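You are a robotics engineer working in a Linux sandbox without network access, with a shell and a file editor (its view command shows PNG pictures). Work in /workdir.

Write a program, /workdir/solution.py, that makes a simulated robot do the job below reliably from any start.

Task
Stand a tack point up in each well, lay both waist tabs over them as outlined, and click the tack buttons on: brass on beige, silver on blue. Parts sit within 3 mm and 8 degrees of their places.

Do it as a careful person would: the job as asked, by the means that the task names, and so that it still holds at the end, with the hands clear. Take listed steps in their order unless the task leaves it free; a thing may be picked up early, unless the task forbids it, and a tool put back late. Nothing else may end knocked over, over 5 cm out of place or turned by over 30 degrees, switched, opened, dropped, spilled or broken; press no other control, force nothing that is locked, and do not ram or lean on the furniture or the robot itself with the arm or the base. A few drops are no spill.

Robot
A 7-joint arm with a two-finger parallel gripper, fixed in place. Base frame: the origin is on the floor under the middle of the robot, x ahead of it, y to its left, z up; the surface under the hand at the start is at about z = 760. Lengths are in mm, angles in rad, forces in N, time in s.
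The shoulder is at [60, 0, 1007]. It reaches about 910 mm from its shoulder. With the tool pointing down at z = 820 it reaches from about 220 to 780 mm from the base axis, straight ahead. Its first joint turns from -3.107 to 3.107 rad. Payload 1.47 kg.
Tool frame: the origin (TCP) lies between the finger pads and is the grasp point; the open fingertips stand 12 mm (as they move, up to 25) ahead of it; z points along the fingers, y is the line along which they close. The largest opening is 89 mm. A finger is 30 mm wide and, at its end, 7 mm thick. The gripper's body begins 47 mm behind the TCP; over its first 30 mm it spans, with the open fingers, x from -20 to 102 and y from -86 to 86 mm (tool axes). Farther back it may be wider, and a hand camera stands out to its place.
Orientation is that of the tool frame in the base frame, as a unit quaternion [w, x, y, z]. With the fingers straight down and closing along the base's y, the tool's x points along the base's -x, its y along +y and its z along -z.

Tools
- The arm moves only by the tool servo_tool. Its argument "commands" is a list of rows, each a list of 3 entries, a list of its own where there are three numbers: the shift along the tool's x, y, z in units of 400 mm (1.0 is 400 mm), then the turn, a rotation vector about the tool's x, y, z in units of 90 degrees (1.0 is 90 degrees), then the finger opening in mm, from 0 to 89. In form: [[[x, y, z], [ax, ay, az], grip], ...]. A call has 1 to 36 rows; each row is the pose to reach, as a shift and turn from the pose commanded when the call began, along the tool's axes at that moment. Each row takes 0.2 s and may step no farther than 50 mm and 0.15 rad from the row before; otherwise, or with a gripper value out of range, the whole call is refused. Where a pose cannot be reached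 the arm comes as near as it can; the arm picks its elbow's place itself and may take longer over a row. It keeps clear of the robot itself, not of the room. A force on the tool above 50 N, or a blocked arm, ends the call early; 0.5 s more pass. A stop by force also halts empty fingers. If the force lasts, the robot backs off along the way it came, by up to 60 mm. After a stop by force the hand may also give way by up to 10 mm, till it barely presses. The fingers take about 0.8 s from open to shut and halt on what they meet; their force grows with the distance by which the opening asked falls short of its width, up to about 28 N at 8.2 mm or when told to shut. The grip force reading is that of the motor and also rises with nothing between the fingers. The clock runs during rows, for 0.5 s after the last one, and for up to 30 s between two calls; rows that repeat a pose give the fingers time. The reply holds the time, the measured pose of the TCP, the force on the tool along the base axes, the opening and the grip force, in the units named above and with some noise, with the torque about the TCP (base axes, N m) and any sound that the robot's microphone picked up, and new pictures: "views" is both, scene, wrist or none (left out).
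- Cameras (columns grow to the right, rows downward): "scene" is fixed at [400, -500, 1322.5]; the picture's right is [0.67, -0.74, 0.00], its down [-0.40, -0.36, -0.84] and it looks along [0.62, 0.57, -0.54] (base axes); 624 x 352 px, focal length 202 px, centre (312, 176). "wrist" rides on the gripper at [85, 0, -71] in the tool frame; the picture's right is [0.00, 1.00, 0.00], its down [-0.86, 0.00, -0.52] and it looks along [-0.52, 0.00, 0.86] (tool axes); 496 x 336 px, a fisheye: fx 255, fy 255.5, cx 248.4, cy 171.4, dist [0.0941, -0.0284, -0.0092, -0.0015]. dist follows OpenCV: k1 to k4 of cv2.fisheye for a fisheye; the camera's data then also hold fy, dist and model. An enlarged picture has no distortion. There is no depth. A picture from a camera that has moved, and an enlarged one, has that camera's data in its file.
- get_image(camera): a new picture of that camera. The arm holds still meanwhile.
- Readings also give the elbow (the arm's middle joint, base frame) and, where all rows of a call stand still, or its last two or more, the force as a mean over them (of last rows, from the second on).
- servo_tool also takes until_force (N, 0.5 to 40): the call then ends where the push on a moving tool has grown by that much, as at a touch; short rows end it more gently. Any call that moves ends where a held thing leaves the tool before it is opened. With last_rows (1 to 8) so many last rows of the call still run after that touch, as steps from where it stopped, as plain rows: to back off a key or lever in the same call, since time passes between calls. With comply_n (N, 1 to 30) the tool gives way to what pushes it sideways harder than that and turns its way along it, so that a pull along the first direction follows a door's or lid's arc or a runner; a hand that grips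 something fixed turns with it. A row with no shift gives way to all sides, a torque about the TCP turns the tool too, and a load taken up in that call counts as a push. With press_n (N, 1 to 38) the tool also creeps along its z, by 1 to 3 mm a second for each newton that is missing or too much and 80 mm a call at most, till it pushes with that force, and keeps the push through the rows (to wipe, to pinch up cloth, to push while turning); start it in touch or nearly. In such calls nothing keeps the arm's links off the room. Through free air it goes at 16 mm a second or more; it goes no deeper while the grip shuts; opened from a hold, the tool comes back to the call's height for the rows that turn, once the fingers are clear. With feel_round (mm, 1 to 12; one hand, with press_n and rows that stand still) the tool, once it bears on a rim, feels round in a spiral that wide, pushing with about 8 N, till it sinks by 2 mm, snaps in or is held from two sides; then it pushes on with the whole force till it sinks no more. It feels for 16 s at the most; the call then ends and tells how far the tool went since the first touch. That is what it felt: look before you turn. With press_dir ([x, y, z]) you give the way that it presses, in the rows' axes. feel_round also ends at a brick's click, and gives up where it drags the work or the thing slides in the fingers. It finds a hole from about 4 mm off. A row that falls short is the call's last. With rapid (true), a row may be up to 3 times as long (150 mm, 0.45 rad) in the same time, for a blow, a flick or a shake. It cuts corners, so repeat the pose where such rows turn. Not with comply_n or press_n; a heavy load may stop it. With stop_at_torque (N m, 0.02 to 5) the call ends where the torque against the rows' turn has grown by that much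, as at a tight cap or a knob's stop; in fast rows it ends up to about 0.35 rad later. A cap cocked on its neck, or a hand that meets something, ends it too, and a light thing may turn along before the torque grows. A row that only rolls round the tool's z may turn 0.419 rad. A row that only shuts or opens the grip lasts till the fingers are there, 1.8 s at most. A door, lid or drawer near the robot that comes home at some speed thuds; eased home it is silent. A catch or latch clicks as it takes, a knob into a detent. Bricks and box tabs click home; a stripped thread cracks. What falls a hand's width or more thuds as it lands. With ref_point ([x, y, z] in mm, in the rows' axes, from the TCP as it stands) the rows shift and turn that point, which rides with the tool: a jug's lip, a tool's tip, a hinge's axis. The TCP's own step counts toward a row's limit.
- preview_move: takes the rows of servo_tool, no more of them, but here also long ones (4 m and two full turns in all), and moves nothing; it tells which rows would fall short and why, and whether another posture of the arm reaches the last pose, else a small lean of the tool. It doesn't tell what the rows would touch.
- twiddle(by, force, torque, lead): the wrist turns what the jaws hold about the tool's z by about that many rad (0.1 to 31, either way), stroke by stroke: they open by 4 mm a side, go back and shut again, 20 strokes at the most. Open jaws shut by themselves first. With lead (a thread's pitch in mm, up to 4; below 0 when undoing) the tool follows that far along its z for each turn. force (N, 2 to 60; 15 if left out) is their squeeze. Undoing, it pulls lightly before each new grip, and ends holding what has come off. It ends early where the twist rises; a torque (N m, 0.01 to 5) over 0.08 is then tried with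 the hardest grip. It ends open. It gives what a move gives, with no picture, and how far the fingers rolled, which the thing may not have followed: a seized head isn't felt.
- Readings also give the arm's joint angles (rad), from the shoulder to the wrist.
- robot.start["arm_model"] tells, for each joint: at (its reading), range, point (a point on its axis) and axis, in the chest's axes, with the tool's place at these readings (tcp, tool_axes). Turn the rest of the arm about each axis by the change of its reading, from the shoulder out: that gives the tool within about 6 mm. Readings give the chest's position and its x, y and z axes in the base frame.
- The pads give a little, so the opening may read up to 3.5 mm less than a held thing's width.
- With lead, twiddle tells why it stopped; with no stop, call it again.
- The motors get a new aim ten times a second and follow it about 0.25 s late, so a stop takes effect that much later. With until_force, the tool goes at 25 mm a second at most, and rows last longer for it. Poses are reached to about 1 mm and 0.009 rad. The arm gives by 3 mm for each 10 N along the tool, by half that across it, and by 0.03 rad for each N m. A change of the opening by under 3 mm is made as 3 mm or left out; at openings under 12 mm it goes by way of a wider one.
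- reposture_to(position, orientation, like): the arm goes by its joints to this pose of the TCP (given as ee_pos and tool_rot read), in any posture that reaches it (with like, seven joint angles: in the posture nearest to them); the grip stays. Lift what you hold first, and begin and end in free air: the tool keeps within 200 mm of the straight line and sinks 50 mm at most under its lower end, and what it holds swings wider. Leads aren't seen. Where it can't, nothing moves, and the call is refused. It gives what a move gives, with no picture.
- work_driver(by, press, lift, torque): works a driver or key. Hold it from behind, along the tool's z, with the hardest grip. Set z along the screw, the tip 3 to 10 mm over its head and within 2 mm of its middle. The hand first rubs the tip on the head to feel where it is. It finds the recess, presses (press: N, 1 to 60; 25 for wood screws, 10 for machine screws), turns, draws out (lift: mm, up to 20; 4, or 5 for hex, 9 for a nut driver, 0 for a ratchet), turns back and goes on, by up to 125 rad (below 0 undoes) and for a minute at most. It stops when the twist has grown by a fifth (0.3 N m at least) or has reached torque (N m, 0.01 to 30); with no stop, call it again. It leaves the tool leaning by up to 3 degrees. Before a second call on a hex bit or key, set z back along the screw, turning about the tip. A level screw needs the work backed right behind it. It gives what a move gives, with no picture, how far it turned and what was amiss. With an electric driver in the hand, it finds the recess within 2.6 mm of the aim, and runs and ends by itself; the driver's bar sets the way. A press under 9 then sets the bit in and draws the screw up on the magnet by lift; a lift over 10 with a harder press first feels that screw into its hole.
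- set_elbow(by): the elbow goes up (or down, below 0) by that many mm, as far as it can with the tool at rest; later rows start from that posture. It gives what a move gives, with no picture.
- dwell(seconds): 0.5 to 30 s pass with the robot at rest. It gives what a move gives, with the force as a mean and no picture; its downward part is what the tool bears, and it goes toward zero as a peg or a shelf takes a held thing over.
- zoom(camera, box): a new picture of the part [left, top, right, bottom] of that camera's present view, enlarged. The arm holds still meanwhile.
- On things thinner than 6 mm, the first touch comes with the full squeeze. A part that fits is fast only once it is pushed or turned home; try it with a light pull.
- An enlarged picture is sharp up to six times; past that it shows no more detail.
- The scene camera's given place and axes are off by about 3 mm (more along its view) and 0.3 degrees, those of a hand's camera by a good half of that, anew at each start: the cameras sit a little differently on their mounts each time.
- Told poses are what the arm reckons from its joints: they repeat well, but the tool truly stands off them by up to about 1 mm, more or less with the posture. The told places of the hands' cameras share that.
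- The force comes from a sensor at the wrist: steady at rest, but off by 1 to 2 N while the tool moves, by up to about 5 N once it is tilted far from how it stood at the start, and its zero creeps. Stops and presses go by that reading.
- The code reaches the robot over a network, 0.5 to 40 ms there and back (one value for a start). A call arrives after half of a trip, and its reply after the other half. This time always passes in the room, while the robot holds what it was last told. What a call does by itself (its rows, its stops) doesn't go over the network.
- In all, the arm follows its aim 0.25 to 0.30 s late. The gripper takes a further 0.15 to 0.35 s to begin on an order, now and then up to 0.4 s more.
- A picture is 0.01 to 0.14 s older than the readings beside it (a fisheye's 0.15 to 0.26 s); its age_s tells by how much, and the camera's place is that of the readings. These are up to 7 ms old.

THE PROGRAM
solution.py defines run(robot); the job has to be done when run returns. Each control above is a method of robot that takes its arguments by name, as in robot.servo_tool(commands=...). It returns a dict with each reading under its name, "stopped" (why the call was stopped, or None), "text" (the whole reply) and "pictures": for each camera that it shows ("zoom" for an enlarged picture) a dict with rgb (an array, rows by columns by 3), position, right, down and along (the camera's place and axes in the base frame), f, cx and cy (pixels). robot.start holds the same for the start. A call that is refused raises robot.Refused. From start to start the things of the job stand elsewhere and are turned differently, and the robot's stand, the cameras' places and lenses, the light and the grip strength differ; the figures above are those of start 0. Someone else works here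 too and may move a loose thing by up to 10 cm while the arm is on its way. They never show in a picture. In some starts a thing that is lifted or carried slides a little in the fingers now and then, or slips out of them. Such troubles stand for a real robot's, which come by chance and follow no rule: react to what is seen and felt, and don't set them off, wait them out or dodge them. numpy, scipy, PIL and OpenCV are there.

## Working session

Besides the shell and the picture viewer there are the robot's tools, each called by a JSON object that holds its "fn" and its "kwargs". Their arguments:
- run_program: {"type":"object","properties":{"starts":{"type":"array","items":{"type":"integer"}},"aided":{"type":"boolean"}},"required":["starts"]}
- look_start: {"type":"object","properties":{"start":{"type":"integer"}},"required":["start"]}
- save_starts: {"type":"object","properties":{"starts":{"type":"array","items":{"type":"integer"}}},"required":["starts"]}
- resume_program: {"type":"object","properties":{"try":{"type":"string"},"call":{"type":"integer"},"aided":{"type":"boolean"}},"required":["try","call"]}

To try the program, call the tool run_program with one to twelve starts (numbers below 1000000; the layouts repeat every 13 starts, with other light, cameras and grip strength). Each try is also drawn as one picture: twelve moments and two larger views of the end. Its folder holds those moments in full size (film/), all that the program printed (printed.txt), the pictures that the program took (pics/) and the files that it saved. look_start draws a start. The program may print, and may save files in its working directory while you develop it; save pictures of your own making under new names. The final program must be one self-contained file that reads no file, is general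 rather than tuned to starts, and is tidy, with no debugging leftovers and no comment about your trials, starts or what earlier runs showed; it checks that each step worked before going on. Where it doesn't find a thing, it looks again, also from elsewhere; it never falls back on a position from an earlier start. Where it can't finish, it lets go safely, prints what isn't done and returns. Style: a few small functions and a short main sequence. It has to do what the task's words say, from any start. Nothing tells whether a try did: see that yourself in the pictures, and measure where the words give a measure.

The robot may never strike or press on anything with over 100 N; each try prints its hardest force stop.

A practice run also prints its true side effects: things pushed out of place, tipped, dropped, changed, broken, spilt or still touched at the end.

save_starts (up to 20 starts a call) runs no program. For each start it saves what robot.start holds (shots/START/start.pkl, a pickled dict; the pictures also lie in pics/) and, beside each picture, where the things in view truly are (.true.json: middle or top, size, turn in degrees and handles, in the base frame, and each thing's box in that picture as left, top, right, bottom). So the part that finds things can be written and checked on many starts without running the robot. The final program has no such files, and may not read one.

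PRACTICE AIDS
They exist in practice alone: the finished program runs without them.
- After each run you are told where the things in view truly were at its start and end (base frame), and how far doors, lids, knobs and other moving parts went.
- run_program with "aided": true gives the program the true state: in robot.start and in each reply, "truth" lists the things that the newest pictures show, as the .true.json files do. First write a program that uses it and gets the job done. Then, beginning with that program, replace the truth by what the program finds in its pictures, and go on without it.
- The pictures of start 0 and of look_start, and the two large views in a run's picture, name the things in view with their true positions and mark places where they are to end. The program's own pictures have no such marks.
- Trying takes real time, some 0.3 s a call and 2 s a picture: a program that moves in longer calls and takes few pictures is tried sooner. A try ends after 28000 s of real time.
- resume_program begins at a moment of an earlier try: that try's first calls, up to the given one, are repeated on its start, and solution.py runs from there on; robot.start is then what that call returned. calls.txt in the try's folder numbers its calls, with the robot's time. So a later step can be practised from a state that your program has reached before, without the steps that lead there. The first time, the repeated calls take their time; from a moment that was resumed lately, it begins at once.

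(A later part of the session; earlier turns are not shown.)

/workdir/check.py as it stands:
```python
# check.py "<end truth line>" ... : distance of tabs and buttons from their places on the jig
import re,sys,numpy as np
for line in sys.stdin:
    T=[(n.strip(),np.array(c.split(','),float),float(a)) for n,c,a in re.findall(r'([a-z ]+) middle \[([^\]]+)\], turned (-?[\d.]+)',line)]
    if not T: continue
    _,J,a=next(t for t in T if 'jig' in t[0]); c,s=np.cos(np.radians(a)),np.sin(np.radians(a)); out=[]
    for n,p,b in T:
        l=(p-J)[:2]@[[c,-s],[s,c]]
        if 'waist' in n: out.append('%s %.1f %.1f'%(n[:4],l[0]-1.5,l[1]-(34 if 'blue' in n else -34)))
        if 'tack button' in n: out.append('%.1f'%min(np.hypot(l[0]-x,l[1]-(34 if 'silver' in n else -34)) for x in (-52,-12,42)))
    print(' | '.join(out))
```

{"fn": "run_program", "kwargs": {"starts": [119,121,123,124,125,133,135], "aided": false}}

```text
start 119: the program ran to its end; ended at 1424 s after 880 calls; force stops 0; side effects: none; picture: runs/060_start119/film.png
truly, at the start (base frame, mm): button jig middle [337.0, 563.0, 766.0], turned -40.0 degrees; beige waist tab middle [196.0, 620.0, 774.0], turned 47.0 degrees; copper tack middle [300.0, 385.0, 767.0], turned 21.0 degrees; copper tack middle [318.0, 356.0, 767.0], turned -120.0 degrees; copper tack middle [418.0, 410.0, 773.0], turned 14.0 degrees; blue waist tab middle [143.0, 669.0, 774.0], turned 47.0 degrees; copper tack middle [337.0, 404.0, 767.0], turned -162.0 degrees; copper tack middle [192.0, 493.0, 767.0], turned -104.0 degrees; copper tack middle [560.0, 363.0, 767.0], turned -31.0 degrees; brass tack button middle [250.0, 445.0, 765.0], turned -69.0 degrees; brass tack button middle [313.0, 441.0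, 765.0], turned 140.0 degrees; brass tack button middle [539.0, 484.0, 765.0], turned 169.0 degrees; silver tack button middle [458.0, 584.0, 765.0], turned -75.0 degrees; silver tack button middle [636.0, 487.0, 765.0], turned 125.0 degrees; silver tack button middle [384.0, 291.0, 765.0], turned -55.0 degrees; green button board middle [450.0, 400.0, 763.0], turned -45.0 degrees
truly, at the end (base frame, mm): button jig middle [337.0, 563.0, 766.0], turned -40.0 degrees; beige waist tab middle [316.0, 534.0, 775.0], turned -40.0 degrees; blue waist tab middle [360.0, 586.0, 775.0], turned -40.0 degrees; brass tack button middle [275.0, 569.0, 783.0], turned -97.0 degrees; brass tack button middle [347.0, 510.0, 783.0], turned 110.0 degrees; brass tack button middle [305.0, 544.0, 783.0], turned 58.0 degrees; silver tack button middle [349.0, 596.0, 783.0], turned -169.0 degrees; silver tack button middle [391.0, 562.0, 783.0], turned 110.0 degrees; silver tack button middle [319.0, 621.0, 783.0], turned -96.0 degrees; denim patch middle [385.0, 693.0, 763.0], its own corners [[333.0, 678.0, 761.0], [396.0, 650.0, 761.0], [436.0, 708.0, 761.0], [374.0, 736.0, 761.0]], 100% lying open; twill facing strip middle [491.0, 671.0, 763.0], its own corners [[393.0, 630.0, 761.0], [431.0, 587.0, 761.0], [585.0, 716.0, 766.0], [548.0, 758.0, 761.0]], 100% lying open; green button board middle [450.0, 400.0, 763.0], turned -45.0 degrees; pencil middle [579.0, 509.0, 764.0], turned -51.0 degrees; empty bobbin middle [443.0, 776.0, 770.0], turned -45.0 degrees; black bobbin middle [478.0, 766.0, 770.0], turned -45.0 degrees; bobbin dish middle [459.0, 771.0, 769.0], turned -45.0 degrees
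truly, parts that move: sliders drawer slides from 0 (shut) to 110 (open) mm: 0 at the start, 0 to 0 on the way, 0 at the end; spares drawer slides from 0 (shut) to 110 (open) mm: 0 at the start, 0 to 0 on the way, 0 at the end; pins drawer slides from 0 (shut) to 110 (open) mm: 0 at the start, 0 to 0 on the way, 0 at the end

start 121: the program ran to its end; ended at 1336 s after 859 calls; force stops 0; side effects: none; picture: runs/060_start121/film.png
truly, at the start (base frame, mm): button jig middle [191.0, 545.0, 766.0], turned -45.0 degrees; beige waist tab middle [84.0, 650.0, 774.0], turned 50.0 degrees; copper tack middle [37.0, 525.0, 767.0], turned 41.0 degrees; copper tack middle [402.0, 474.0, 767.0], turned -66.0 degrees; copper tack middle [361.0, 409.0, 773.0], turned -105.0 degrees; blue waist tab middle [29.0, 696.0, 774.0], turned 50.0 degrees; copper tack middle [94.0, 478.0, 767.0], turned 48.0 degrees; copper tack middle [110.0, 452.0, 767.0], turned 132.0 degrees; brass tack button middle [428.0, 421.0, 765.0], turned 109.0 degrees; brass tack button middle [272.0, 285.0, 771.0], turned -149.0 degrees; brass tack button middle [478.0, 433.0, 765.0], turned 57.0 degrees; silver tack button middle [291.0, 350.0, 771.0], turned -152.0 degrees; silver tack button middle [200.0, 406.0, 765.0], turned 52.0 degrees; silver tack button middle [281.0, 406.0, 771.0], turned 122.0 degrees; green button board middle [310.0, 366.0, 763.0], turned -48.0 degrees; tab rest middle [54.0, 670.0, 766.0], turned -40.0 degrees
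truly, at the end (base frame, mm): button jig middle [165.0, 531.0, 766.0], turned -45.0 degrees; beige waist tab middle [142.0, 504.0, 775.0], turned -44.0 degrees; blue waist tab middle [189.0, 553.0, 775.0], turned -45.0 degrees; brass tack button middle [133.0, 514.0, 783.0], turned 22.0 degrees; brass tack button middle [104.0, 543.0, 783.0], turned 115.0 degrees; brass tack button middle [171.0, 477.0, 783.0], turned -98.0 degrees; silver tack button middle [218.0, 525.0, 783.0], turned 121.0 degrees; silver tack button middle [180.0, 563.0, 783.0], turned -33.0 degrees; silver tack button middle [152.0, 591.0, 783.0], turned 36.0 degrees; denim patch middle [244.0, 693.0, 763.0], its own corners [[191.0, 678.0, 761.0], [255.0, 650.0, 761.0], [294.0, 708.0, 761.0], [232.0, 736.0, 761.0]], 100% lying open; green button board middle [310.0, 366.0, 763.0], turned -48.0 degrees; twill facing strip middle [350.0, 671.0, 763.0], its own corners [[251.0, 630.0, 761.0], [290.0, 587.0, 761.0], [444.0, 716.0, 766.0], [407.0, 758.0, 761.0]], 100% lying open; pencil middle [438.0, 509.0, 764.0], turned -51.0 degrees; tab rest middle [54.0, 670.0, 766.0], turned -40.0 degrees; empty bobbin middle [302.0, 776.0, 770.0], turned -45.0 degrees; bobbin dish middle [318.0, 771.0, 769.0], turned -45.0 degrees
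truly, parts that move: sliders drawer slides from 0 (shut) to 110 (open) mm: 0 at the start, 0 to 0 on the way, 0 at the end; thimbles drawer slides from 0 (shut) to 110 (open) mm: 0 at the start, 0 to 0 on the way, 0 at the end; spares drawer slides from 0 (shut) to 110 (open) mm: 0 at the start, 0 to 0 on the way, 0 at the end; pins drawer slides from 0 (shut) to 110 (open) mm: 0 at the start, 0 to 0 on the way, 0 at the end

start 123: the program ran to its end; ended at 1632 s after 979 calls; force stops 0; side effects: none; picture: runs/060_start123/film.png
truly, at the start (base frame, mm): button jig middle [441.0, 437.0, 766.0], turned -43.0 degrees; beige waist tab middle [334.0, 541.0, 774.0], turned 43.0 degrees; copper tack middle [407.0, 327.0, 767.0], turned 134.0 degrees; copper tack middle [392.0, 293.0, 767.0], turned 167.0 degrees; copper tack middle [432.0, 308.0, 767.0], turned -49.0 degrees; blue waist tab middle [285.0, 593.0, 774.0], turned 43.0 degrees; copper tack middle [426.0, 250.0, 767.0], turned -33.0 degrees; copper tack middle [515.0, 299.0, 773.0], turned -46.0 degrees; brass tack button middle [717.0, 359.0, 769.0], turned 132.0 degrees; brass tack button middle [554.0, 277.0, 771.0], turned -91.0 degrees; brass tack button middle [626.0, 466.0, 765.0], turned -133.0 degrees; silver tack button middle [347.0, 377.0, 765.0], turned -27.0 degrees; silver tack button middle [482.0, 171.0, 765.0], turned 143.0 degrees; silver tack button middle [592.0, 199.0, 765.0], turned -68.0 degrees; tab rest middle [307.0, 564.0, 766.0], turned -47.0 degrees; green button board middle [556.0, 294.0, 763.0], turned -45.0 degrees
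truly, at the end (base frame, mm): button jig middle [441.0, 437.0, 766.0], turned -43.0 degrees; beige waist tab middle [417.0, 411.0, 775.0], turned -44.0 degrees; blue waist tab middle [464.0, 460.0, 775.0], turned -43.0 degrees; brass tack button middle [447.0, 383.0, 783.0], turned -132.0 degrees; brass tack button middle [408.0, 420.0, 783.0], turned -145.0 degrees; brass tack button middle [379.0, 448.0, 783.0], turned -166.0 degrees; silver tack button middle [425.0, 497.0, 783.0], turned -111.0 degrees; silver tack button middle [494.0, 433.0, 783.0], turned 88.0 degrees; silver tack button middle [455.0, 470.0, 783.0], turned -152.0 degrees; green button board middle [556.0, 294.0, 763.0], turned -45.0 degrees; denim patch middle [492.0, 587.0, 763.0], its own corners [[439.0, 572.0, 761.0], [502.0, 544.0, 761.0], [542.0, 602.0, 761.0], [480.0, 630.0, 761.0]], 100% lying open; twill facing strip middle [598.0, 565.0, 763.0], its own corners [[499.0, 524.0, 761.0], [537.0, 481.0, 761.0], [692.0, 610.0, 766.0], [654.0, 652.0, 761.0]], 100% lying open; tab rest middle [307.0, 564.0, 766.0], turned -47.0 degrees; pencil middle [720.0, 372.0, 764.0], turned -44.0 degrees; empty bobbin middle [549.0, 670.0, 770.0], turned -45.0 degrees; black bobbin middle [585.0, 660.0, 770.0], turned -45.0 degrees
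truly, parts that move: spares drawer slides from 0 (shut) to 110 (open) mm: 0 at the start, 0 to 0 on the way, 0 at the end; sliders drawer slides from 0 (shut) to 110 (open) mm: 0 at the start, 0 to 0 on the way, 0 at the end; pins drawer slides from 0 (shut) to 110 (open) mm: 0 at the start, 0 to 0 on the way, 0 at the end; buttons drawer slides from 0 (shut) to 110 (open) mm: 0 at the start, 0 to 0 on the way, 0 at the end

start 124: the program ran to its end; ended at 1533 s after 949 calls; force stops 0; side effects: none; picture: runs/060_start124/film.png
truly, at the start (base frame, mm): button jig middle [346.0, 495.0, 766.0], turned -54.0 degrees; beige waist tab middle [262.0, 616.0, 774.0], turned 41.0 degrees; copper tack middle [533.0, 298.0, 768.0], turned 69.0 degrees; copper tack middle [180.0, 536.0, 767.0], turned -15.0 degrees; copper tack middle [609.0, 409.0, 767.0], turned 106.0 degrees; blue waist tab middle [214.0, 671.0, 774.0], turned 41.0 degrees; copper tack middle [634.0, 443.0, 770.0], turned 176.0 degrees; copper tack middle [365.0, 312.0, 767.0], turned 78.0 degrees; copper tack middle [533.0, 485.0, 767.0], turned 140.0 degrees; brass tack button middle [526.0, 540.0, 765.0], turned 162.0 degrees; brass tack button middle [415.0, 292.0, 768.0], turned -78.0 degrees; brass tack button middle [503.0, 447.0, 771.0], turned -165.0 degrees; silver tack button middle [240.0, 449.0, 765.0], turned -22.0 degrees; silver tack button middle [494.0, 228.0, 765.0], turned -154.0 degrees; green button board middle [485.0, 365.0, 763.0], turned -45.0 degrees; pencil middle [622.0, 472.0, 764.0], turned -48.0 degrees
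truly, at the end (base frame, mm): button jig middle [346.0, 495.0, 766.0], turned -54.0 degrees; beige waist tab middle [319.0, 472.0, 775.0], turned -54.0 degrees; blue waist tab middle [374.0, 511.0, 775.0], turned -54.0 degrees; brass tack button middle [288.0, 516.0, 783.0], turned 46.0 degrees; brass tack button middle [343.0, 441.0, 783.0], turned -72.0 degrees; brass tack button middle [311.0, 484.0, 783.0], turned 110.0 degrees; silver tack button middle [366.0, 524.0, 783.0], turned -109.0 degrees; silver tack button middle [343.0, 556.0, 783.0], turned 38.0 degrees; silver tack button middle [398.0, 480.0, 783.0], turned 120.0 degrees; green button board middle [488.0, 368.0, 763.0], turned -45.0 degrees; denim patch middle [421.0, 658.0, 763.0], its own corners [[368.0, 643.0, 761.0], [432.0, 615.0, 761.0], [471.0, 672.0, 761.0], [409.0, 701.0, 761.0]], 100% lying open; twill facing strip middle [527.0, 636.0, 763.0], its own corners [[428.0, 594.0, 761.0], [466.0, 552.0, 761.0], [621.0, 681.0, 766.0], [583.0, 723.0, 761.0]], 100% lying open; pencil middle [622.0, 472.0, 764.0], turned -48.0 degrees; tab rest middle [235.0, 641.0, 766.0], turned -49.0 degrees; empty bobbin middle [478.0, 741.0, 770.0], turned -45.0 degrees; bobbin dish middle [495.0, 736.0, 769.0], turned -45.0 degrees
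truly, parts that move: sliders drawer slides from 0 (shut) to 110 (open) mm: 0 at the start, 0 to 0 on the way, 0 at the end

start 125: the program ran to its end; ended at 1304 s after 826 calls; force stops 0; side effects: none; picture: runs/060_start125/film.png
truly, at the start (base frame, mm): button jig middle [374.0, 590.0, 766.0], turned -46.0 degrees; beige waist tab middle [219.0, 641.0, 774.0], turned 51.0 degrees; blue waist tab middle [163.0, 686.0, 774.0], turned 51.0 degrees; brass tack button middle [345.0, 441.0, 765.0], turned -10.0 degrees; brass tack button middle [261.0, 524.0, 765.0], turned 42.0 degrees; brass tack button middle [631.0, 436.0, 765.0], turned -168.0 degrees; silver tack button middle [443.0, 367.0, 771.0], turned 169.0 degrees; silver tack button middle [659.0, 464.0, 765.0], turned 136.0 degrees; silver tack button middle [548.0, 563.0, 765.0], turned 84.0 degrees; tab rest middle [189.0, 660.0, 766.0], turned -39.0 degrees
truly, at the end (base frame, mm): button jig middle [374.0, 590.0, 766.0], turned -46.0 degrees; beige waist tab middle [350.0, 564.0, 775.0], turned -45.0 degrees; blue waist tab middle [398.0, 611.0, 775.0], turned -46.0 degrees; brass tack button middle [312.0, 603.0, 783.0], turned -86.0 degrees; brass tack button middle [340.0, 574.0, 783.0], turned -44.0 degrees; brass tack button middle [378.0, 535.0, 783.0], turned 56.0 degrees; silver tack button middle [361.0, 650.0, 783.0], turned 122.0 degrees; silver tack button middle [427.0, 583.0, 783.0], turned 9.0 degrees; silver tack button middle [389.0, 622.0, 783.0], turned 8.0 degrees; denim patch middle [421.0, 729.0, 763.0], its own corners [[368.0, 714.0, 761.0], [432.0, 685.0, 761.0], [471.0, 743.0, 761.0], [409.0, 771.0, 761.0]], 100% lying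 open; twill facing strip middle [527.0, 706.0, 763.0], its own corners [[428.0, 665.0, 761.0], [466.0, 623.0, 761.0], [621.0, 751.0, 766.0], [583.0, 793.0, 761.0]], 100% lying open; green button board middle [485.0, 436.0, 763.0], turned -45.0 degrees; pencil middle [615.0, 545.0, 764.0], turned -51.0 degrees; empty bobbin middle [478.0, 811.0, 770.0], turned -45.0 degrees; black bobbin middle [514.0, 801.0, 770.0], turned -45.0 degrees; bobbin dish middle [495.0, 806.0, 769.0], turned -45.0 degrees
truly, parts that move: spares drawer slides from 0 (shut) to 110 (open) mm: 0 at the start, 0 to 0 on the way, 0 at the end; pins drawer slides from 0 (shut) to 110 (open) mm: 0 at the start, 0 to 0 on the way, 0 at the end

start 133: the program ran to its end; ended at 1547 s after 957 calls; force stops 0; side effects: none; picture: runs/060_start133/film.png
truly, at the start (base frame, mm): button jig middle [407.0, 403.0, 766.0], turned -50.0 degrees; beige waist tab middle [292.0, 479.0, 774.0], turned 46.0 degrees; copper tack middle [571.0, 164.0, 767.0], turned -116.0 degrees; copper tack middle [529.0, 341.0, 773.0], turned -11.0 degrees; blue waist tab middle [239.0, 528.0, 774.0], turned 46.0 degrees; copper tack middle [329.0, 287.0, 767.0], turned -29.0 degrees; copper tack middle [657.0, 342.0, 770.0], turned -170.0 degrees; brass tack button middle [572.0, 381.0, 765.0], turned -117.0 degrees; brass tack button middle [619.0, 329.0, 765.0], turned -166.0 degrees; brass tack button middle [380.0, 242.0, 765.0], turned -111.0 degrees; silver tack button middle [620.0, 221.0, 765.0], turned 126.0 degrees; silver tack button middle [412.0, 172.0, 765.0], turned -134.0 degrees; silver tack button middle [533.0, 419.0, 765.0], turned 124.0 degrees; green button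 board middle [520.0, 259.0, 763.0], turned -45.0 degrees
truly, at the end (base frame, mm): button jig middle [408.0, 404.0, 766.0], turned -50.0 degrees; beige waist tab middle [382.0, 379.0, 775.0], turned -50.0 degrees; blue waist tab middle [434.0, 423.0, 775.0], turned -50.0 degrees; brass tack button middle [373.0, 391.0, 783.0], turned 150.0 degrees; brass tack button middle [408.0, 349.0, 783.0], turned 59.0 degrees; brass tack button middle [347.0, 421.0, 783.0], turned -104.0 degrees; silver tack button middle [400.0, 464.0, 783.0], turned 34.0 degrees; silver tack button middle [425.0, 434.0, 783.0], turned 176.0 degrees; silver tack button middle [460.0, 393.0, 783.0], turned 64.0 degrees; green button board middle [520.0, 259.0, 763.0], turned -45.0 degrees; denim patch middle [456.0, 552.0, 763.0], its own corners [[404.0, 537.0, 761.0], [467.0, 508.0, 761.0], [507.0, 566.0, 761.0], [445.0, 594.0, 761.0]], 100% lying open; twill facing strip middle [562.0, 529.0, 763.0], its own corners [[464.0, 488.0, 761.0], [502.0, 446.0, 761.0], [656.0, 574.0, 766.0], [619.0, 616.0, 761.0]], 100% lying open; pencil middle [649.0, 366.0, 764.0], turned -51.0 degrees; tab rest middle [263.0, 501.0, 766.0], turned -44.0 degrees; empty bobbin middle [514.0, 634.0, 770.0], turned -45.0 degrees; black bobbin middle [549.0, 624.0, 770.0], turned -45.0 degrees
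truly, parts that move: spares drawer slides from 0 (shut) to 110 (open) mm: 0 at the start, 0 to 0 on the way, 0 at the end; sliders drawer slides from 0 (shut) to 110 (open) mm: 0 at the start, 0 to 0 on the way, 0 at the end

start 135: the program ran to its end; ended at 1647 s after 983 calls; force stops 0; side effects: none; picture: runs/060_start135/film.png
truly, at the start (base frame, mm): button jig middle [439.0, 439.0, 766.0], turned -45.0 degrees; beige waist tab middle [303.0, 519.0, 774.0], turned 45.0 degrees; blue waist tab middle [252.0, 570.0, 774.0], turned 45.0 degrees; copper tack middle [379.0, 367.0, 767.0], turned -102.0 degrees; brass tack button middle [316.0, 402.0, 765.0], turned 104.0 degrees; brass tack button middle [395.0, 277.0, 765.0], turned 16.0 degrees; silver tack button middle [632.0, 223.0, 765.0], turned -164.0 degrees; silver tack button middle [654.0, 424.0, 769.0], turned -51.0 degrees; silver tack button middle [579.0, 445.0, 765.0], turned -58.0 degrees; tab rest middle [274.0, 542.0, 766.0], turned -45.0 degrees; denim patch middle [492.0, 587.0, 763.0], its own corners [[439.0, 572.0, 761.0], [502.0, 544.0, 761.0], [542.0, 602.0, 761.0], [480.0, 630.0, 761.0]], 100% lying open; green button board middle [556.0, 294.0, 763.0], turned -45.0 degrees; twill pocket piece middle [424.0, 702.0, 761.0], its own corners [[326.0, 697.0, 761.0], [418.0, 611.0, 761.0], [517.0, 704.0, 761.0], [424.0, 791.0, 761.0]], 100% lying open
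truly, at the end (base frame, mm): button jig middle [439.0, 439.0, 766.0], turned -45.0 degrees; beige waist tab middle [416.0, 413.0, 775.0], turned -45.0 degrees; blue waist tab middle [463.0, 462.0, 775.0], turned -44.0 degrees; brass tack button middle [444.0, 385.0, 783.0], turned 48.0 degrees; brass tack button middle [378.0, 451.0, 783.0], turned 21.0 degrees; brass tack button middle [406.0, 423.0, 783.0], turned 68.0 degrees; silver tack button middle [426.0, 500.0, 783.0], turned 114.0 degrees; silver tack button middle [492.0, 433.0, 783.0], turned -14.0 degrees; silver tack button middle [454.0, 472.0, 783.0], turned -135.0 degrees; green button board middle [556.0, 294.0, 763.0], turned -45.0 degrees; denim patch middle [492.0, 587.0, 763.0], its own corners [[439.0, 572.0, 761.0], [502.0, 544.0, 761.0], [542.0, 602.0, 761.0], [480.0, 630.0, 761.0]], 100% lying open; twill facing strip middle [598.0, 565.0, 763.0], its own corners [[499.0, 524.0, 761.0], [537.0, 481.0, 761.0], [692.0, 610.0, 766.0], [654.0, 652.0, 761.0]], 100% lying open; pencil middle [686.0, 403.0, 764.0], turned -51.0 degrees; empty bobbin middle [549.0, 670.0, 770.0], turned -45.0 degrees; black bobbin middle [585.0, 660.0, 770.0], turned -45.0 degrees; bobbin dish middle [565.0, 665.0, 769.0], turned -45.0 degrees
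```

```bash
cd /workdir && python3 check.py <<'EOF'
button jig middle [337.0, 563.0, 766.0], turned -40.0 degrees; beige waist tab middle [316.0, 534.0, 775.0], turned -40.0 degrees; blue waist tab middle [360.0, 586.0, 775.0], turned -40.0 degrees; brass tack button middle [275.0, 569.0, 783.0], turned -97.0 degrees; brass tack button middle [347.0, 510.0, 783.0], turned 110.0 degrees; brass tack button middle [305.0, 544.0, 783.0], turned 58.0 degrees; silver tack button middle [349.0, 596.0, 783.0], turned -169.0 degrees; silver tack button middle [391.0, 562.0, 783.0], turned 110.0 degrees; silver tack button middle [319.0, 621.0, 783.0], turned -96.0 degrees
button jig middle [165.0, 531.0, 766.0], turned -45.0 degrees; beige waist tab middle [142.0, 504.0, 775.0], turned -44.0 degrees; blue waist tab middle [189.0, 553.0, 775.0], turned -45.0 degrees; brass tack button middle [133.0, 514.0, 783.0], turned 22.0 degrees; brass tack button middle [104.0, 543.0, 783.0], turned 115.0 degrees; brass tack button middle [171.0, 477.0, 783.0], turned -98.0 degrees; silver tack button middle [218.0, 525.0, 783.0], turned 121.0 degrees; silver tack button middle [180.0, 563.0, 783.0], turned -33.0 degrees; silver tack button middle [152.0, 591.0, 783.0], turned 36.0 degrees
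button jig middle [441.0, 437.0, 766.0], turned -43.0 degrees; beige waist tab middle [417.0, 411.0, 775.0], turned -44.0 degrees; blue waist tab middle [464.0, 460.0, 775.0], turned -43.0 degrees; brass tack button middle [447.0, 383.0, 783.0], turned -132.0 degrees; brass tack button middle [408.0, 420.0, 783.0], turned -145.0 degrees; brass tack button middle [379.0, 448.0, 783.0], turned -166.0 degrees; silver tack button middle [425.0, 497.0, 783.0], turned -111.0 degrees; silver tack button middle [494.0, 433.0, 783.0], turned 88.0 degrees; silver tack button middle [455.0, 470.0, 783.0], turned -152.0 degrees
button jig middle [346.0, 495.0, 766.0], turned -54.0 degrees; beige waist tab middle [319.0, 472.0, 775.0], turned -54.0 degrees; blue waist tab middle [374.0, 511.0, 775.0], turned -54.0 degrees; brass tack button middle [288.0, 516.0, 783.0], turned 46.0 degrees; brass tack button middle [343.0, 441.0, 783.0], turned -72.0 degrees; brass tack button middle [311.0, 484.0, 783.0], turned 110.0 degrees; silver tack button middle [366.0, 524.0, 783.0], turned -109.0 degrees; silver tack button middle [343.0, 556.0, 783.0], turned 38.0 degrees; silver tack button middle [398.0, 480.0, 783.0], turned 120.0 degrees
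button jig middle [374.0, 590.0, 766.0], turned -46.0 degrees; beige waist tab middle [350.0, 564.0, 775.0], turned -45.0 degrees; blue waist tab middle [398.0, 611.0, 775.0], turned -46.0 degrees; brass tack button middle [312.0, 603.0, 783.0], turned -86.0 degrees; brass tack button middle [340.0, 574.0, 783.0], turned -44.0 degrees; brass tack button middle [378.0, 535.0, 783.0], turned 56.0 degrees; silver tack button middle [361.0, 650.0, 783.0], turned 122.0 degrees; silver tack button middle [427.0, 583.0, 783.0], turned 9.0 degrees; silver tack button middle [389.0, 622.0, 783.0], turned 8.0 degrees
button jig middle [408.0, 404.0, 766.0], turned -50.0 degrees; beige waist tab middle [382.0, 379.0, 775.0], turned -50.0 degrees; blue waist tab middle [434.0, 423.0, 775.0], turned -50.0 degrees; brass tack button middle [373.0, 391.0, 783.0], turned 150.0 degrees; brass tack button middle [408.0, 349.0, 783.0], turned 59.0 degrees; brass tack button middle [347.0, 421.0, 783.0], turned -104.0 degrees; silver tack button middle [400.0, 464.0, 783.0], turned 34.0 degrees; silver tack button middle [425.0, 434.0, 783.0], turned 176.0 degrees; silver tack button middle [460.0, 393.0, 783.0], turned 64.0 degrees
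button jig middle [439.0, 439.0, 766.0], turned -45.0 degrees; beige waist tab middle [416.0, 413.0, 775.0], turned -45.0 degrees; blue waist tab middle [463.0, 462.0, 775.0], turned -44.0 degrees; brass tack button middle [444.0, 385.0, 783.0], turned 48.0 degrees; brass tack button middle [378.0, 451.0, 783.0], turned 21.0 degrees; brass tack button middle [406.0, 423.0, 783.0], turned 68.0 degrees; silver tack button middle [426.0, 500.0, 783.0], turned 114.0 degrees; silver tack button middle [492.0, 433.0, 783.0], turned -14.0 degrees; silver tack button middle [454.0, 472.0, 783.0], turned -135.0 degrees
EOF
wc -c runs/059_*/printed.txt runs/060_*/printed.txt; md5sum solution.py runs/060_start135/solution.py runs/059_start113/solution.py; awk 'length>120' solution.py | wc -l; grep -n -E "open\(|pickle|truth|print\(" solution.py; cat aims.py sheet.py
```

```text
beig 1.1 -1.7 | blue 1.3 -1.6 | 1.4 | 0.3 | 1.2 | 1.0 | 0.1 | 1.5
beig 1.3 -1.4 | blue -0.1 -1.5 | 1.5 | 0.8 | 0.4 | 0.8 | 0.8 | 0.9
beig -1.3 -1.4 | blue -0.4 -1.5 | 1.6 | 1.1 | 0.9 | 1.2 | 0.9 | 0.4
beig 1.2 -1.4 | blue 2.0 -1.9 | 1.1 | 0.2 | 0.8 | 0.8 | 1.1 | 1.0
beig 0.5 -1.3 | blue 0.1 -2.1 | 1.6 | 1.6 | 1.4 | 1.7 | 0.8 | 1.1
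beig 0.9 -2.0 | blue 0.7 -1.9 | 1.3 | 1.4 | 1.8 | 1.8 | 1.7 | 1.2
beig 0.6 -0.6 | blue -0.8 -0.8 | 0.7 | 0.8 | 0.6 | 0.3 | 0.8 | 0.7
0 runs/059_start113/printed.txt
0 runs/059_start114/printed.txt
0 runs/059_start115/printed.txt
0 runs/059_start116/printed.txt
0 runs/059_start117/printed.txt
0 runs/059_start118/printed.txt
0 runs/060_start119/printed.txt
0 runs/060_start121/printed.txt
0 runs/060_start123/printed.txt
0 runs/060_start124/printed.txt
0 runs/060_start125/printed.txt
0 runs/060_start133/printed.txt
0 runs/060_start135/printed.txt
0 total
b4576f1c6ed4992deae5489504a114c3  solution.py
b4576f1c6ed4992deae5489504a114c3  runs/060_start135/solution.py
b4576f1c6ed4992deae5489504a114c3  runs/059_start113/solution.py
0
1409:        print(f"Stopped: {trouble}. Not done: {', '.join(label for label, _, _ in steps)}.")
# aims.py run from to : where each zoom picture looks
import json,glob,numpy as np,sys
run,a,b=sys.argv[1],int(sys.argv[2]),int(sys.argv[3])
last=None
for f in sorted(glob.glob(f'runs/{run}/pics/*_zoom.json'),key=lambda f:int(f.split('/')[-1].split('_')[0])):
    n=int(f.split('/')[-1].split('_')[0])
    if n<a or n>b: continue
    c={k:np.array(v) for k,v in json.load(open(f)).items() if k in('position','along','f')}
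    t=(768-c['position'][2])/c['along'][2]; P=c['position']+t*c['along']
    if last is None or np.linalg.norm(P-last)>8: print('| %d,%d:'%tuple(P[:2]),end=' ')
    print(n,end=' '); last=P
# sheet.py run n1 n2 ... -> v/a.png : centre crops of those zoom pictures
import sys,cv2,numpy as np,os
run=sys.argv[1]; crop=float(os.environ.get('CROP',1)); S=int(os.environ.get('S',260)); C=int(os.environ.get('C',5)); ims=[]
for n in sys.argv[2:]:
    im=cv2.imread(f'runs/{run}/pics/{int(n):03d}_zoom.png'); h,w=im.shape[:2]; k=int(min(h,w)*crop/2)
    im=cv2.resize(im[h//2-k:h//2+k,w//2-k:w//2+k],(S,S),interpolation=cv2.INTER_CUBIC); cv2.putText(im,n,(4,16),0,.5,(0,255,0)); ims.append(im)
while len(ims)%C: ims.append(ims[0]*0)
cv2.imwrite('v/a.png',np.vstack([np.hstack(ims[i:i+C]) for i in range(0,len(ims),C)]))
```

View /workdir/runs/060_start135/film.png

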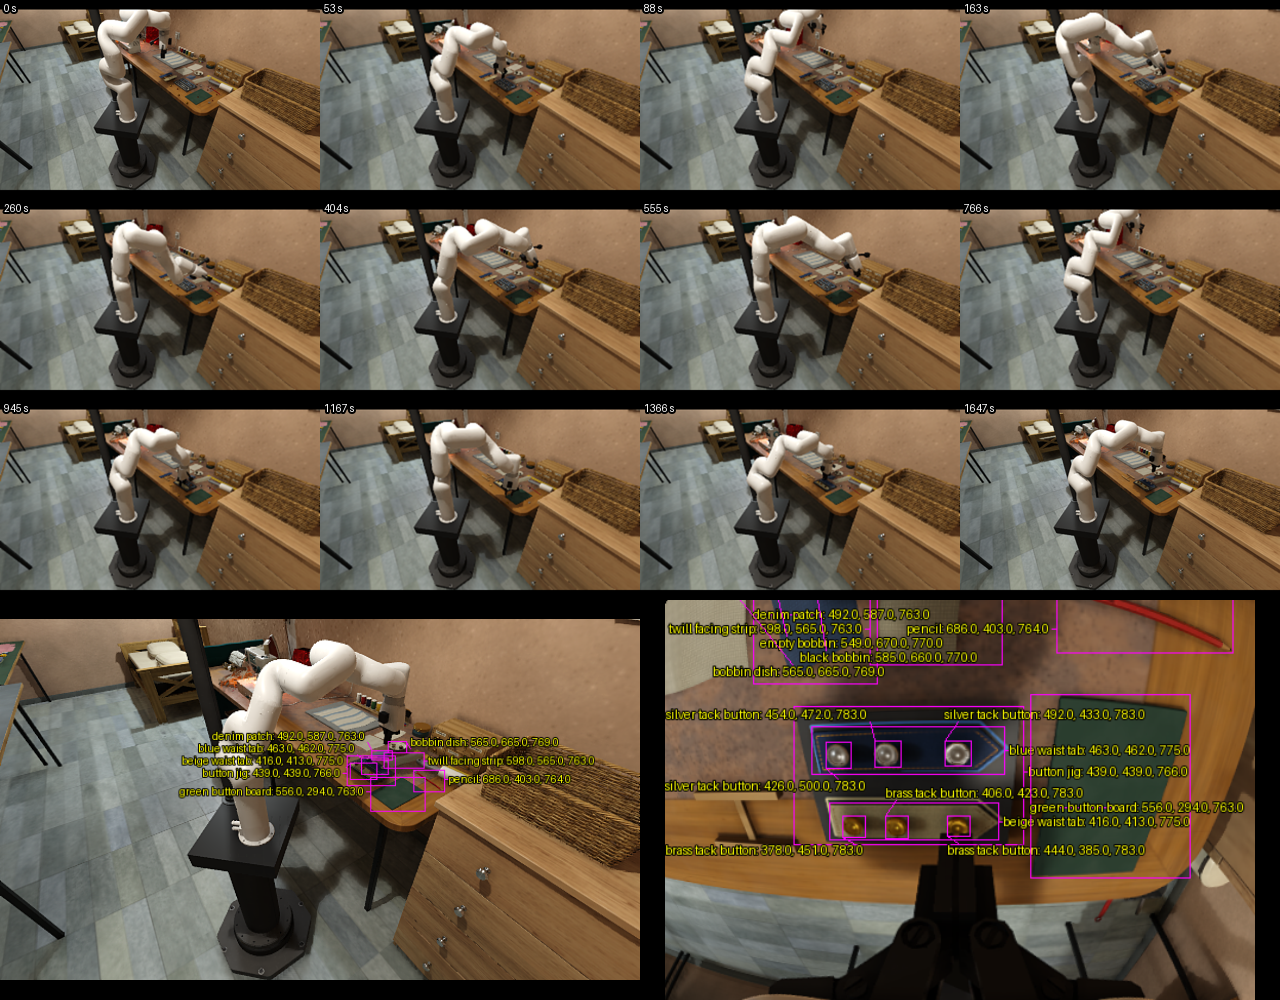

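```bash
cd /workdir && python3 - <<'EOF'
import cv2,glob,numpy as np
ims=[]
for d in sorted(glob.glob('runs/059_*')+glob.glob('runs/060_*')):
    im=cv2.imread(d+'/film.png')[600:1000,665:1255]
    im=cv2.resize(im[60:320,60:500],(396,234),interpolation=cv2.INTER_AREA); cv2.putText(im,d[-3:],(4,226),0,.7,(0,255,0),2); ims.append(im)
    calls=[l.split() for l in open(d+'/calls.txt')]
    print(d,len(calls),'glances at',[c[0] for c in calls if c[-1]=='get_image'])
while len(ims)%4: ims.append(ims[0]*0)
cv2.imwrite('v/ends.png',np.vstack([np.hstack(ims[i:i+4]) for i in range(0,len(ims),4)]))
EOF
for r in 059_start114 059_start115; do echo; echo == $r; python3 aims.py $r 60 2000 | sed -E 's/: ([0-9]+)( [0-9]+)* /:\1 /g'; done
```

```text
runs/059_start113 825 glances at ['4', '7', '380', '437']
runs/059_start114 1208 glances at ['4', '771', '818']
runs/059_start115 1212 glances at ['4', '7', '10', '13', '16', '19', '476', '523']
runs/059_start116 807 glances at ['4', '7', '10', '13', '346', '393']
runs/059_start117 805 glances at ['4', '379', '426']
runs/059_start118 919 glances at ['4', '418', '465']
runs/060_start119 880 glances at ['4', '341', '388']
runs/060_start121 859 glances at ['4', '423', '470']
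runs/060_start123 979 glances at ['4', '451', '504']
runs/060_start124 947 glances at ['4', '391', '438']
runs/060_start125 826 glances at ['4', '7', '10', '327', '374']
runs/060_start133 955 glances at ['4', '514', '561']
runs/060_start135 983 glances at ['4', '7', '512', '559']

== 059_start114
| 666,370:60 | 480,521:66 | 295,671:73 | 143,484:80 | 549,152:88 | 545,162:105 | 339,436:115 | 405,428:163 | 358,454:170 | 274,420:191 | 338,437:214 | 339,447:233 | 405,427:241 | 357,454:248 | 277,421:267 | 338,437:290 | 365,407:304 | 271,370:310 | 366,409:333 | 403,368:347 | 585,181:353 | 578,189:367 | 402,368:375 | 405,428:419 | 408,373:426 | 275,419:445 | 402,368:467 | 388,483:480 | 456,151:486 | 396,286:497 | 389,484:519 | 416,454:532 | 352,264:538 | 604,259:570 | 590,270:583 | 416,454:592 | 425,464:626 | 417,464:629 | 404,429:636 | 419,459:642 | 390,276:661 | 416,454:683 | 453,415:696 | 73,413:702 | 206,317:712 | 232,507:723 | 302,392:733 | 311,353:746 | 499,202:752 | 650,388:758 | 462,538:764 | 274,688:770 | 126,500:777 | 456,148:784 | 329,361:794 | 453,414:816 | 281,491:836 | 425,461:857 | 373,416:871 | 432,455:884 | 230,543:894 | 374,414:915 | 422,462:929 | 339,437:935 | 456,152:943 | 456,161:957 | 339,437:965 | 366,408:988 | 569,438:997 | 562,447:1011 | 366,407:1019 | 402,368:1042 | 303,388:1050 | 289,407:1063 | 403,369:1072 | 389,484:1095 | 475,268:1103 | 388,484:1125 | 415,455:1148 | 612,215:1157 | 607,223:1170 | 416,455:1178 | 452,415:1202 | 371,326:1210 | 384,334:1223 | 452,415:1231 | 340,437:1255 | 366,408:1259 | 401,369:1263 | 389,484:1267 | 416,454:1271 | 452,416:1275 
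== 059_start115
| 165,361:64 | 396,292:71 | 464,522:79 | 232,590:86 | 3,656:93 | -67,427:100 | 489,330:108 | 466,337:124 | 144,431:134 | 184,429:147 | 451,335:154 | 184,430:178 | 237,427:192 | 476,564:200 | 453,553:214 | 237,427:223 | 198,476:269 | 235,431:275 | 278,576:295 | 237,428:317 | 148,500:331 | 318,474:337 | 198,475:348 | 350,473:354 | 278,578:374 | 147,500:397 | 186,498:410 | 263,353:416 | 187,498:439 | 241,495:452 | 185,301:458 | 12,415:476 | 486,402:486 | 463,406:500 | 241,495:508 | 52,448:538 | 189,508:558 | 184,440:573 | 199,507:586 | -17,439:596 | -16,432:609 | 185,441:617 | 187,507:632 | 144,432:638 | 319,596:647 | 324,586:660 | 143,432:669 | 183,430:692 | 345,366:700 | 336,365:714 | 183,430:722 | 237,428:747 | 479,517:756 | 466,517:770 | 238,427:778 | 148,499:800 | 183,350:808 | 193,353:822 | 146,500:830 | 187,497:854 | 150,731:863 | 163,728:873 | 140,711:884 | 118,713:894 | 146,377:906 | 375,310:912 | 445,538:919 | 215,607:925 | -17,673:931 | -84,444:937 | 145,503:944 | 329,556:954 | 200,475:965 | 330,585:971 | 60,535:990 | 67,539:1003 | 188,498:1012 | 241,495:1035 | 329,568:1044 | 302,676:1054 | 362,605:1065 | 197,474:1075 | 367,585:1081 | 60,533:1098 | 64,543:1112 | 59,533:1119 | 334,259:1129 | 26,460:1139 | 316,464:1149 | 148,264:1160 | 169,309:1187 | 398,243:1193 | 467,472:1199 | 237,541:1205 | 6,606:1212 | -60,377:1218 | 153,504:1225 | -8,536:1235 | 4,530:1248 | 241,495:1256 | 143,433:1281 | 183,430:1285 | 237,428:1289 | 148,499:1293 | 187,498:1297 | 240,495:1301 
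```

View /workdir/v/ends.png

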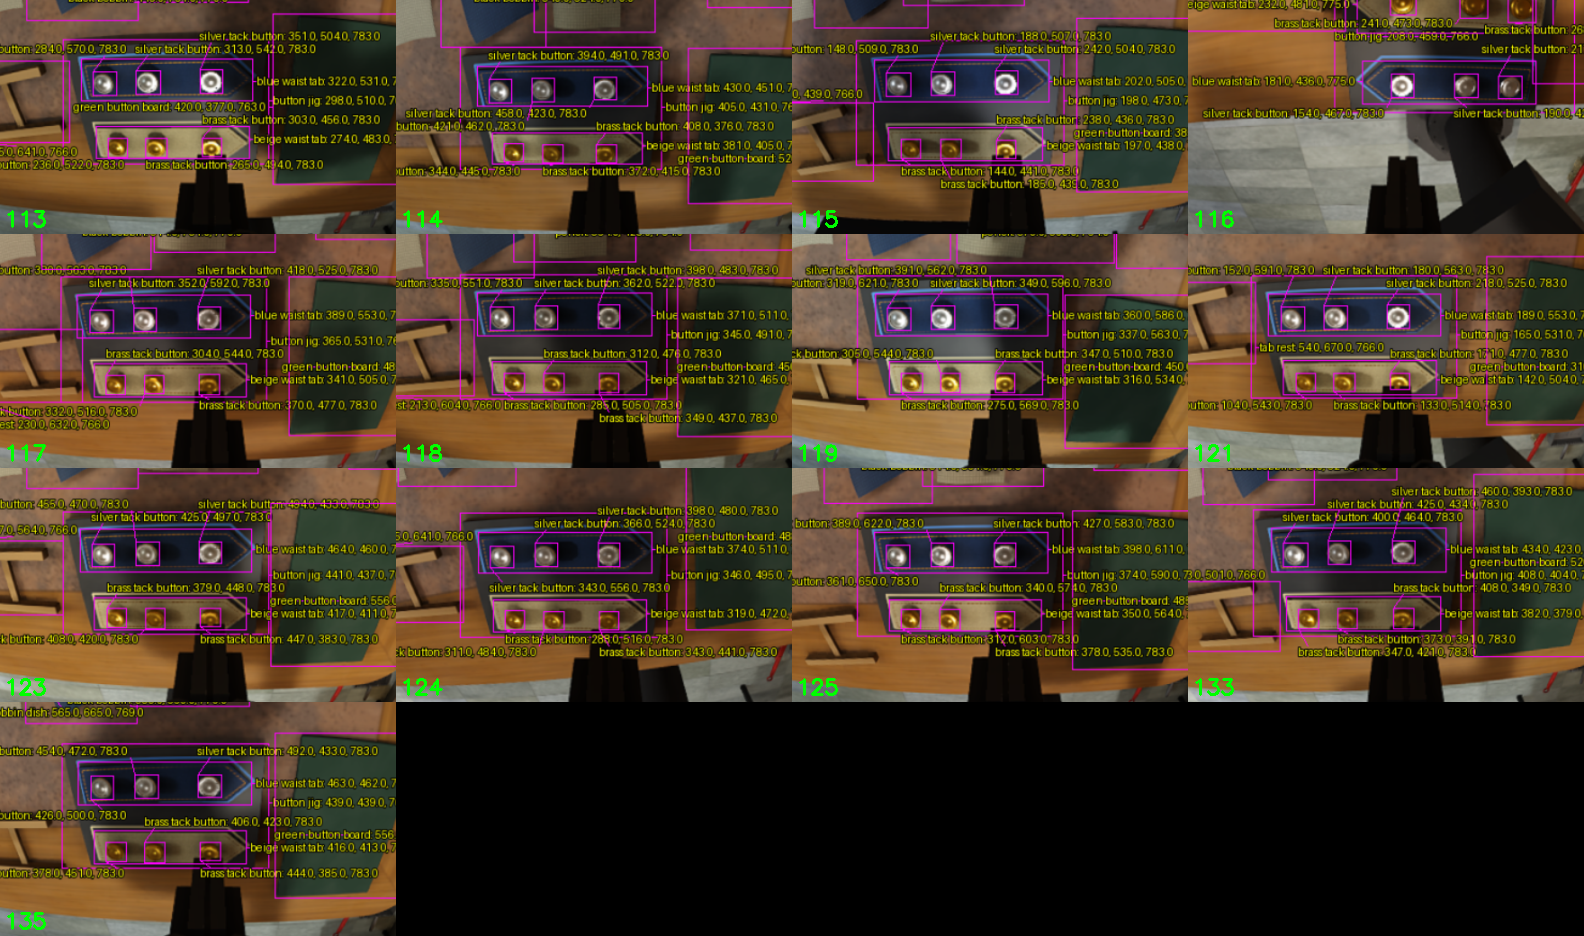

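```bash
cd /workdir && python3 aims.py 059_start114 105 170; echo; python3 aims.py 059_start114 367 426; echo; python3 aims.py 059_start114 583 642; echo; python3 aims.py 059_start115 214 275; echo; python3 aims.py 059_start115 1044 1130; echo
python3 - <<'EOF'
# per try: how often the free-spot picture (a regrasp) was taken, and re-examinations at wells
import json,glob,numpy as np
for d in sorted(glob.glob('runs/059_*')+glob.glob('runs/060_*')):
    c=[l.split() for l in open(d+'/calls.txt')]
    print(d[-3:],len(c),sum(x[-1]=='zoom' for x in c),end=' ; ')
EOF
```

```text
| 545,162: 105 | 339,436: 115 145 146 152 155 159 160 | 405,428: 163 | 358,454: 170 
| 578,189: 367 | 402,368: 375 403 404 409 412 415 416 | 405,428: 419 | 408,373: 426 
| 590,270: 583 | 416,454: 592 618 619 | 425,464: 626 | 417,464: 629 632 633 | 404,429: 636 | 419,459: 642 
| 453,553: 214 | 237,427: 223 252 253 258 261 264 265 | 198,476: 269 | 235,431: 275 
| 329,568: 1044 1047 1050 | 302,676: 1054 1057 1060 | 362,605: 1065 1068 1071 1072 | 197,474: 1075 | 367,585: 1081 | 60,533: 1098 1101 1104 1105 | 64,543: 1112 | 59,533: 1119 1122 1125 | 334,259: 1129 
113 825 235 ; 114 1208 330 ; 115 1212 351 ; 116 807 225 ; 117 805 223 ; 118 919 281 ; 119 880 247 ; 121 859 242 ; 123 979 291 ; 124 947 264 ; 125 826 236 ; 133 955 259 ; 135 983 288 ; 
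```

```bash
cd /workdir && CROP=0.8 S=220 C=6 python3 sheet.py 059_start114 115 145 146 152 155 159 375 403 404 409 412 415 592 618 619 626 629 632 && cp v/a.png v/b.png && CROP=0.8 S=220 C=6 python3 sheet.py 059_start115 223 252 253 258 261 264 1098 1101 1104 1112 1119 1125 && python3 -c "
import cv2,numpy as np
cv2.imwrite('v/c.png',np.vstack([cv2.imread('v/b.png'),cv2.imread('v/a.png')]))"
```

```text
(no output)
```

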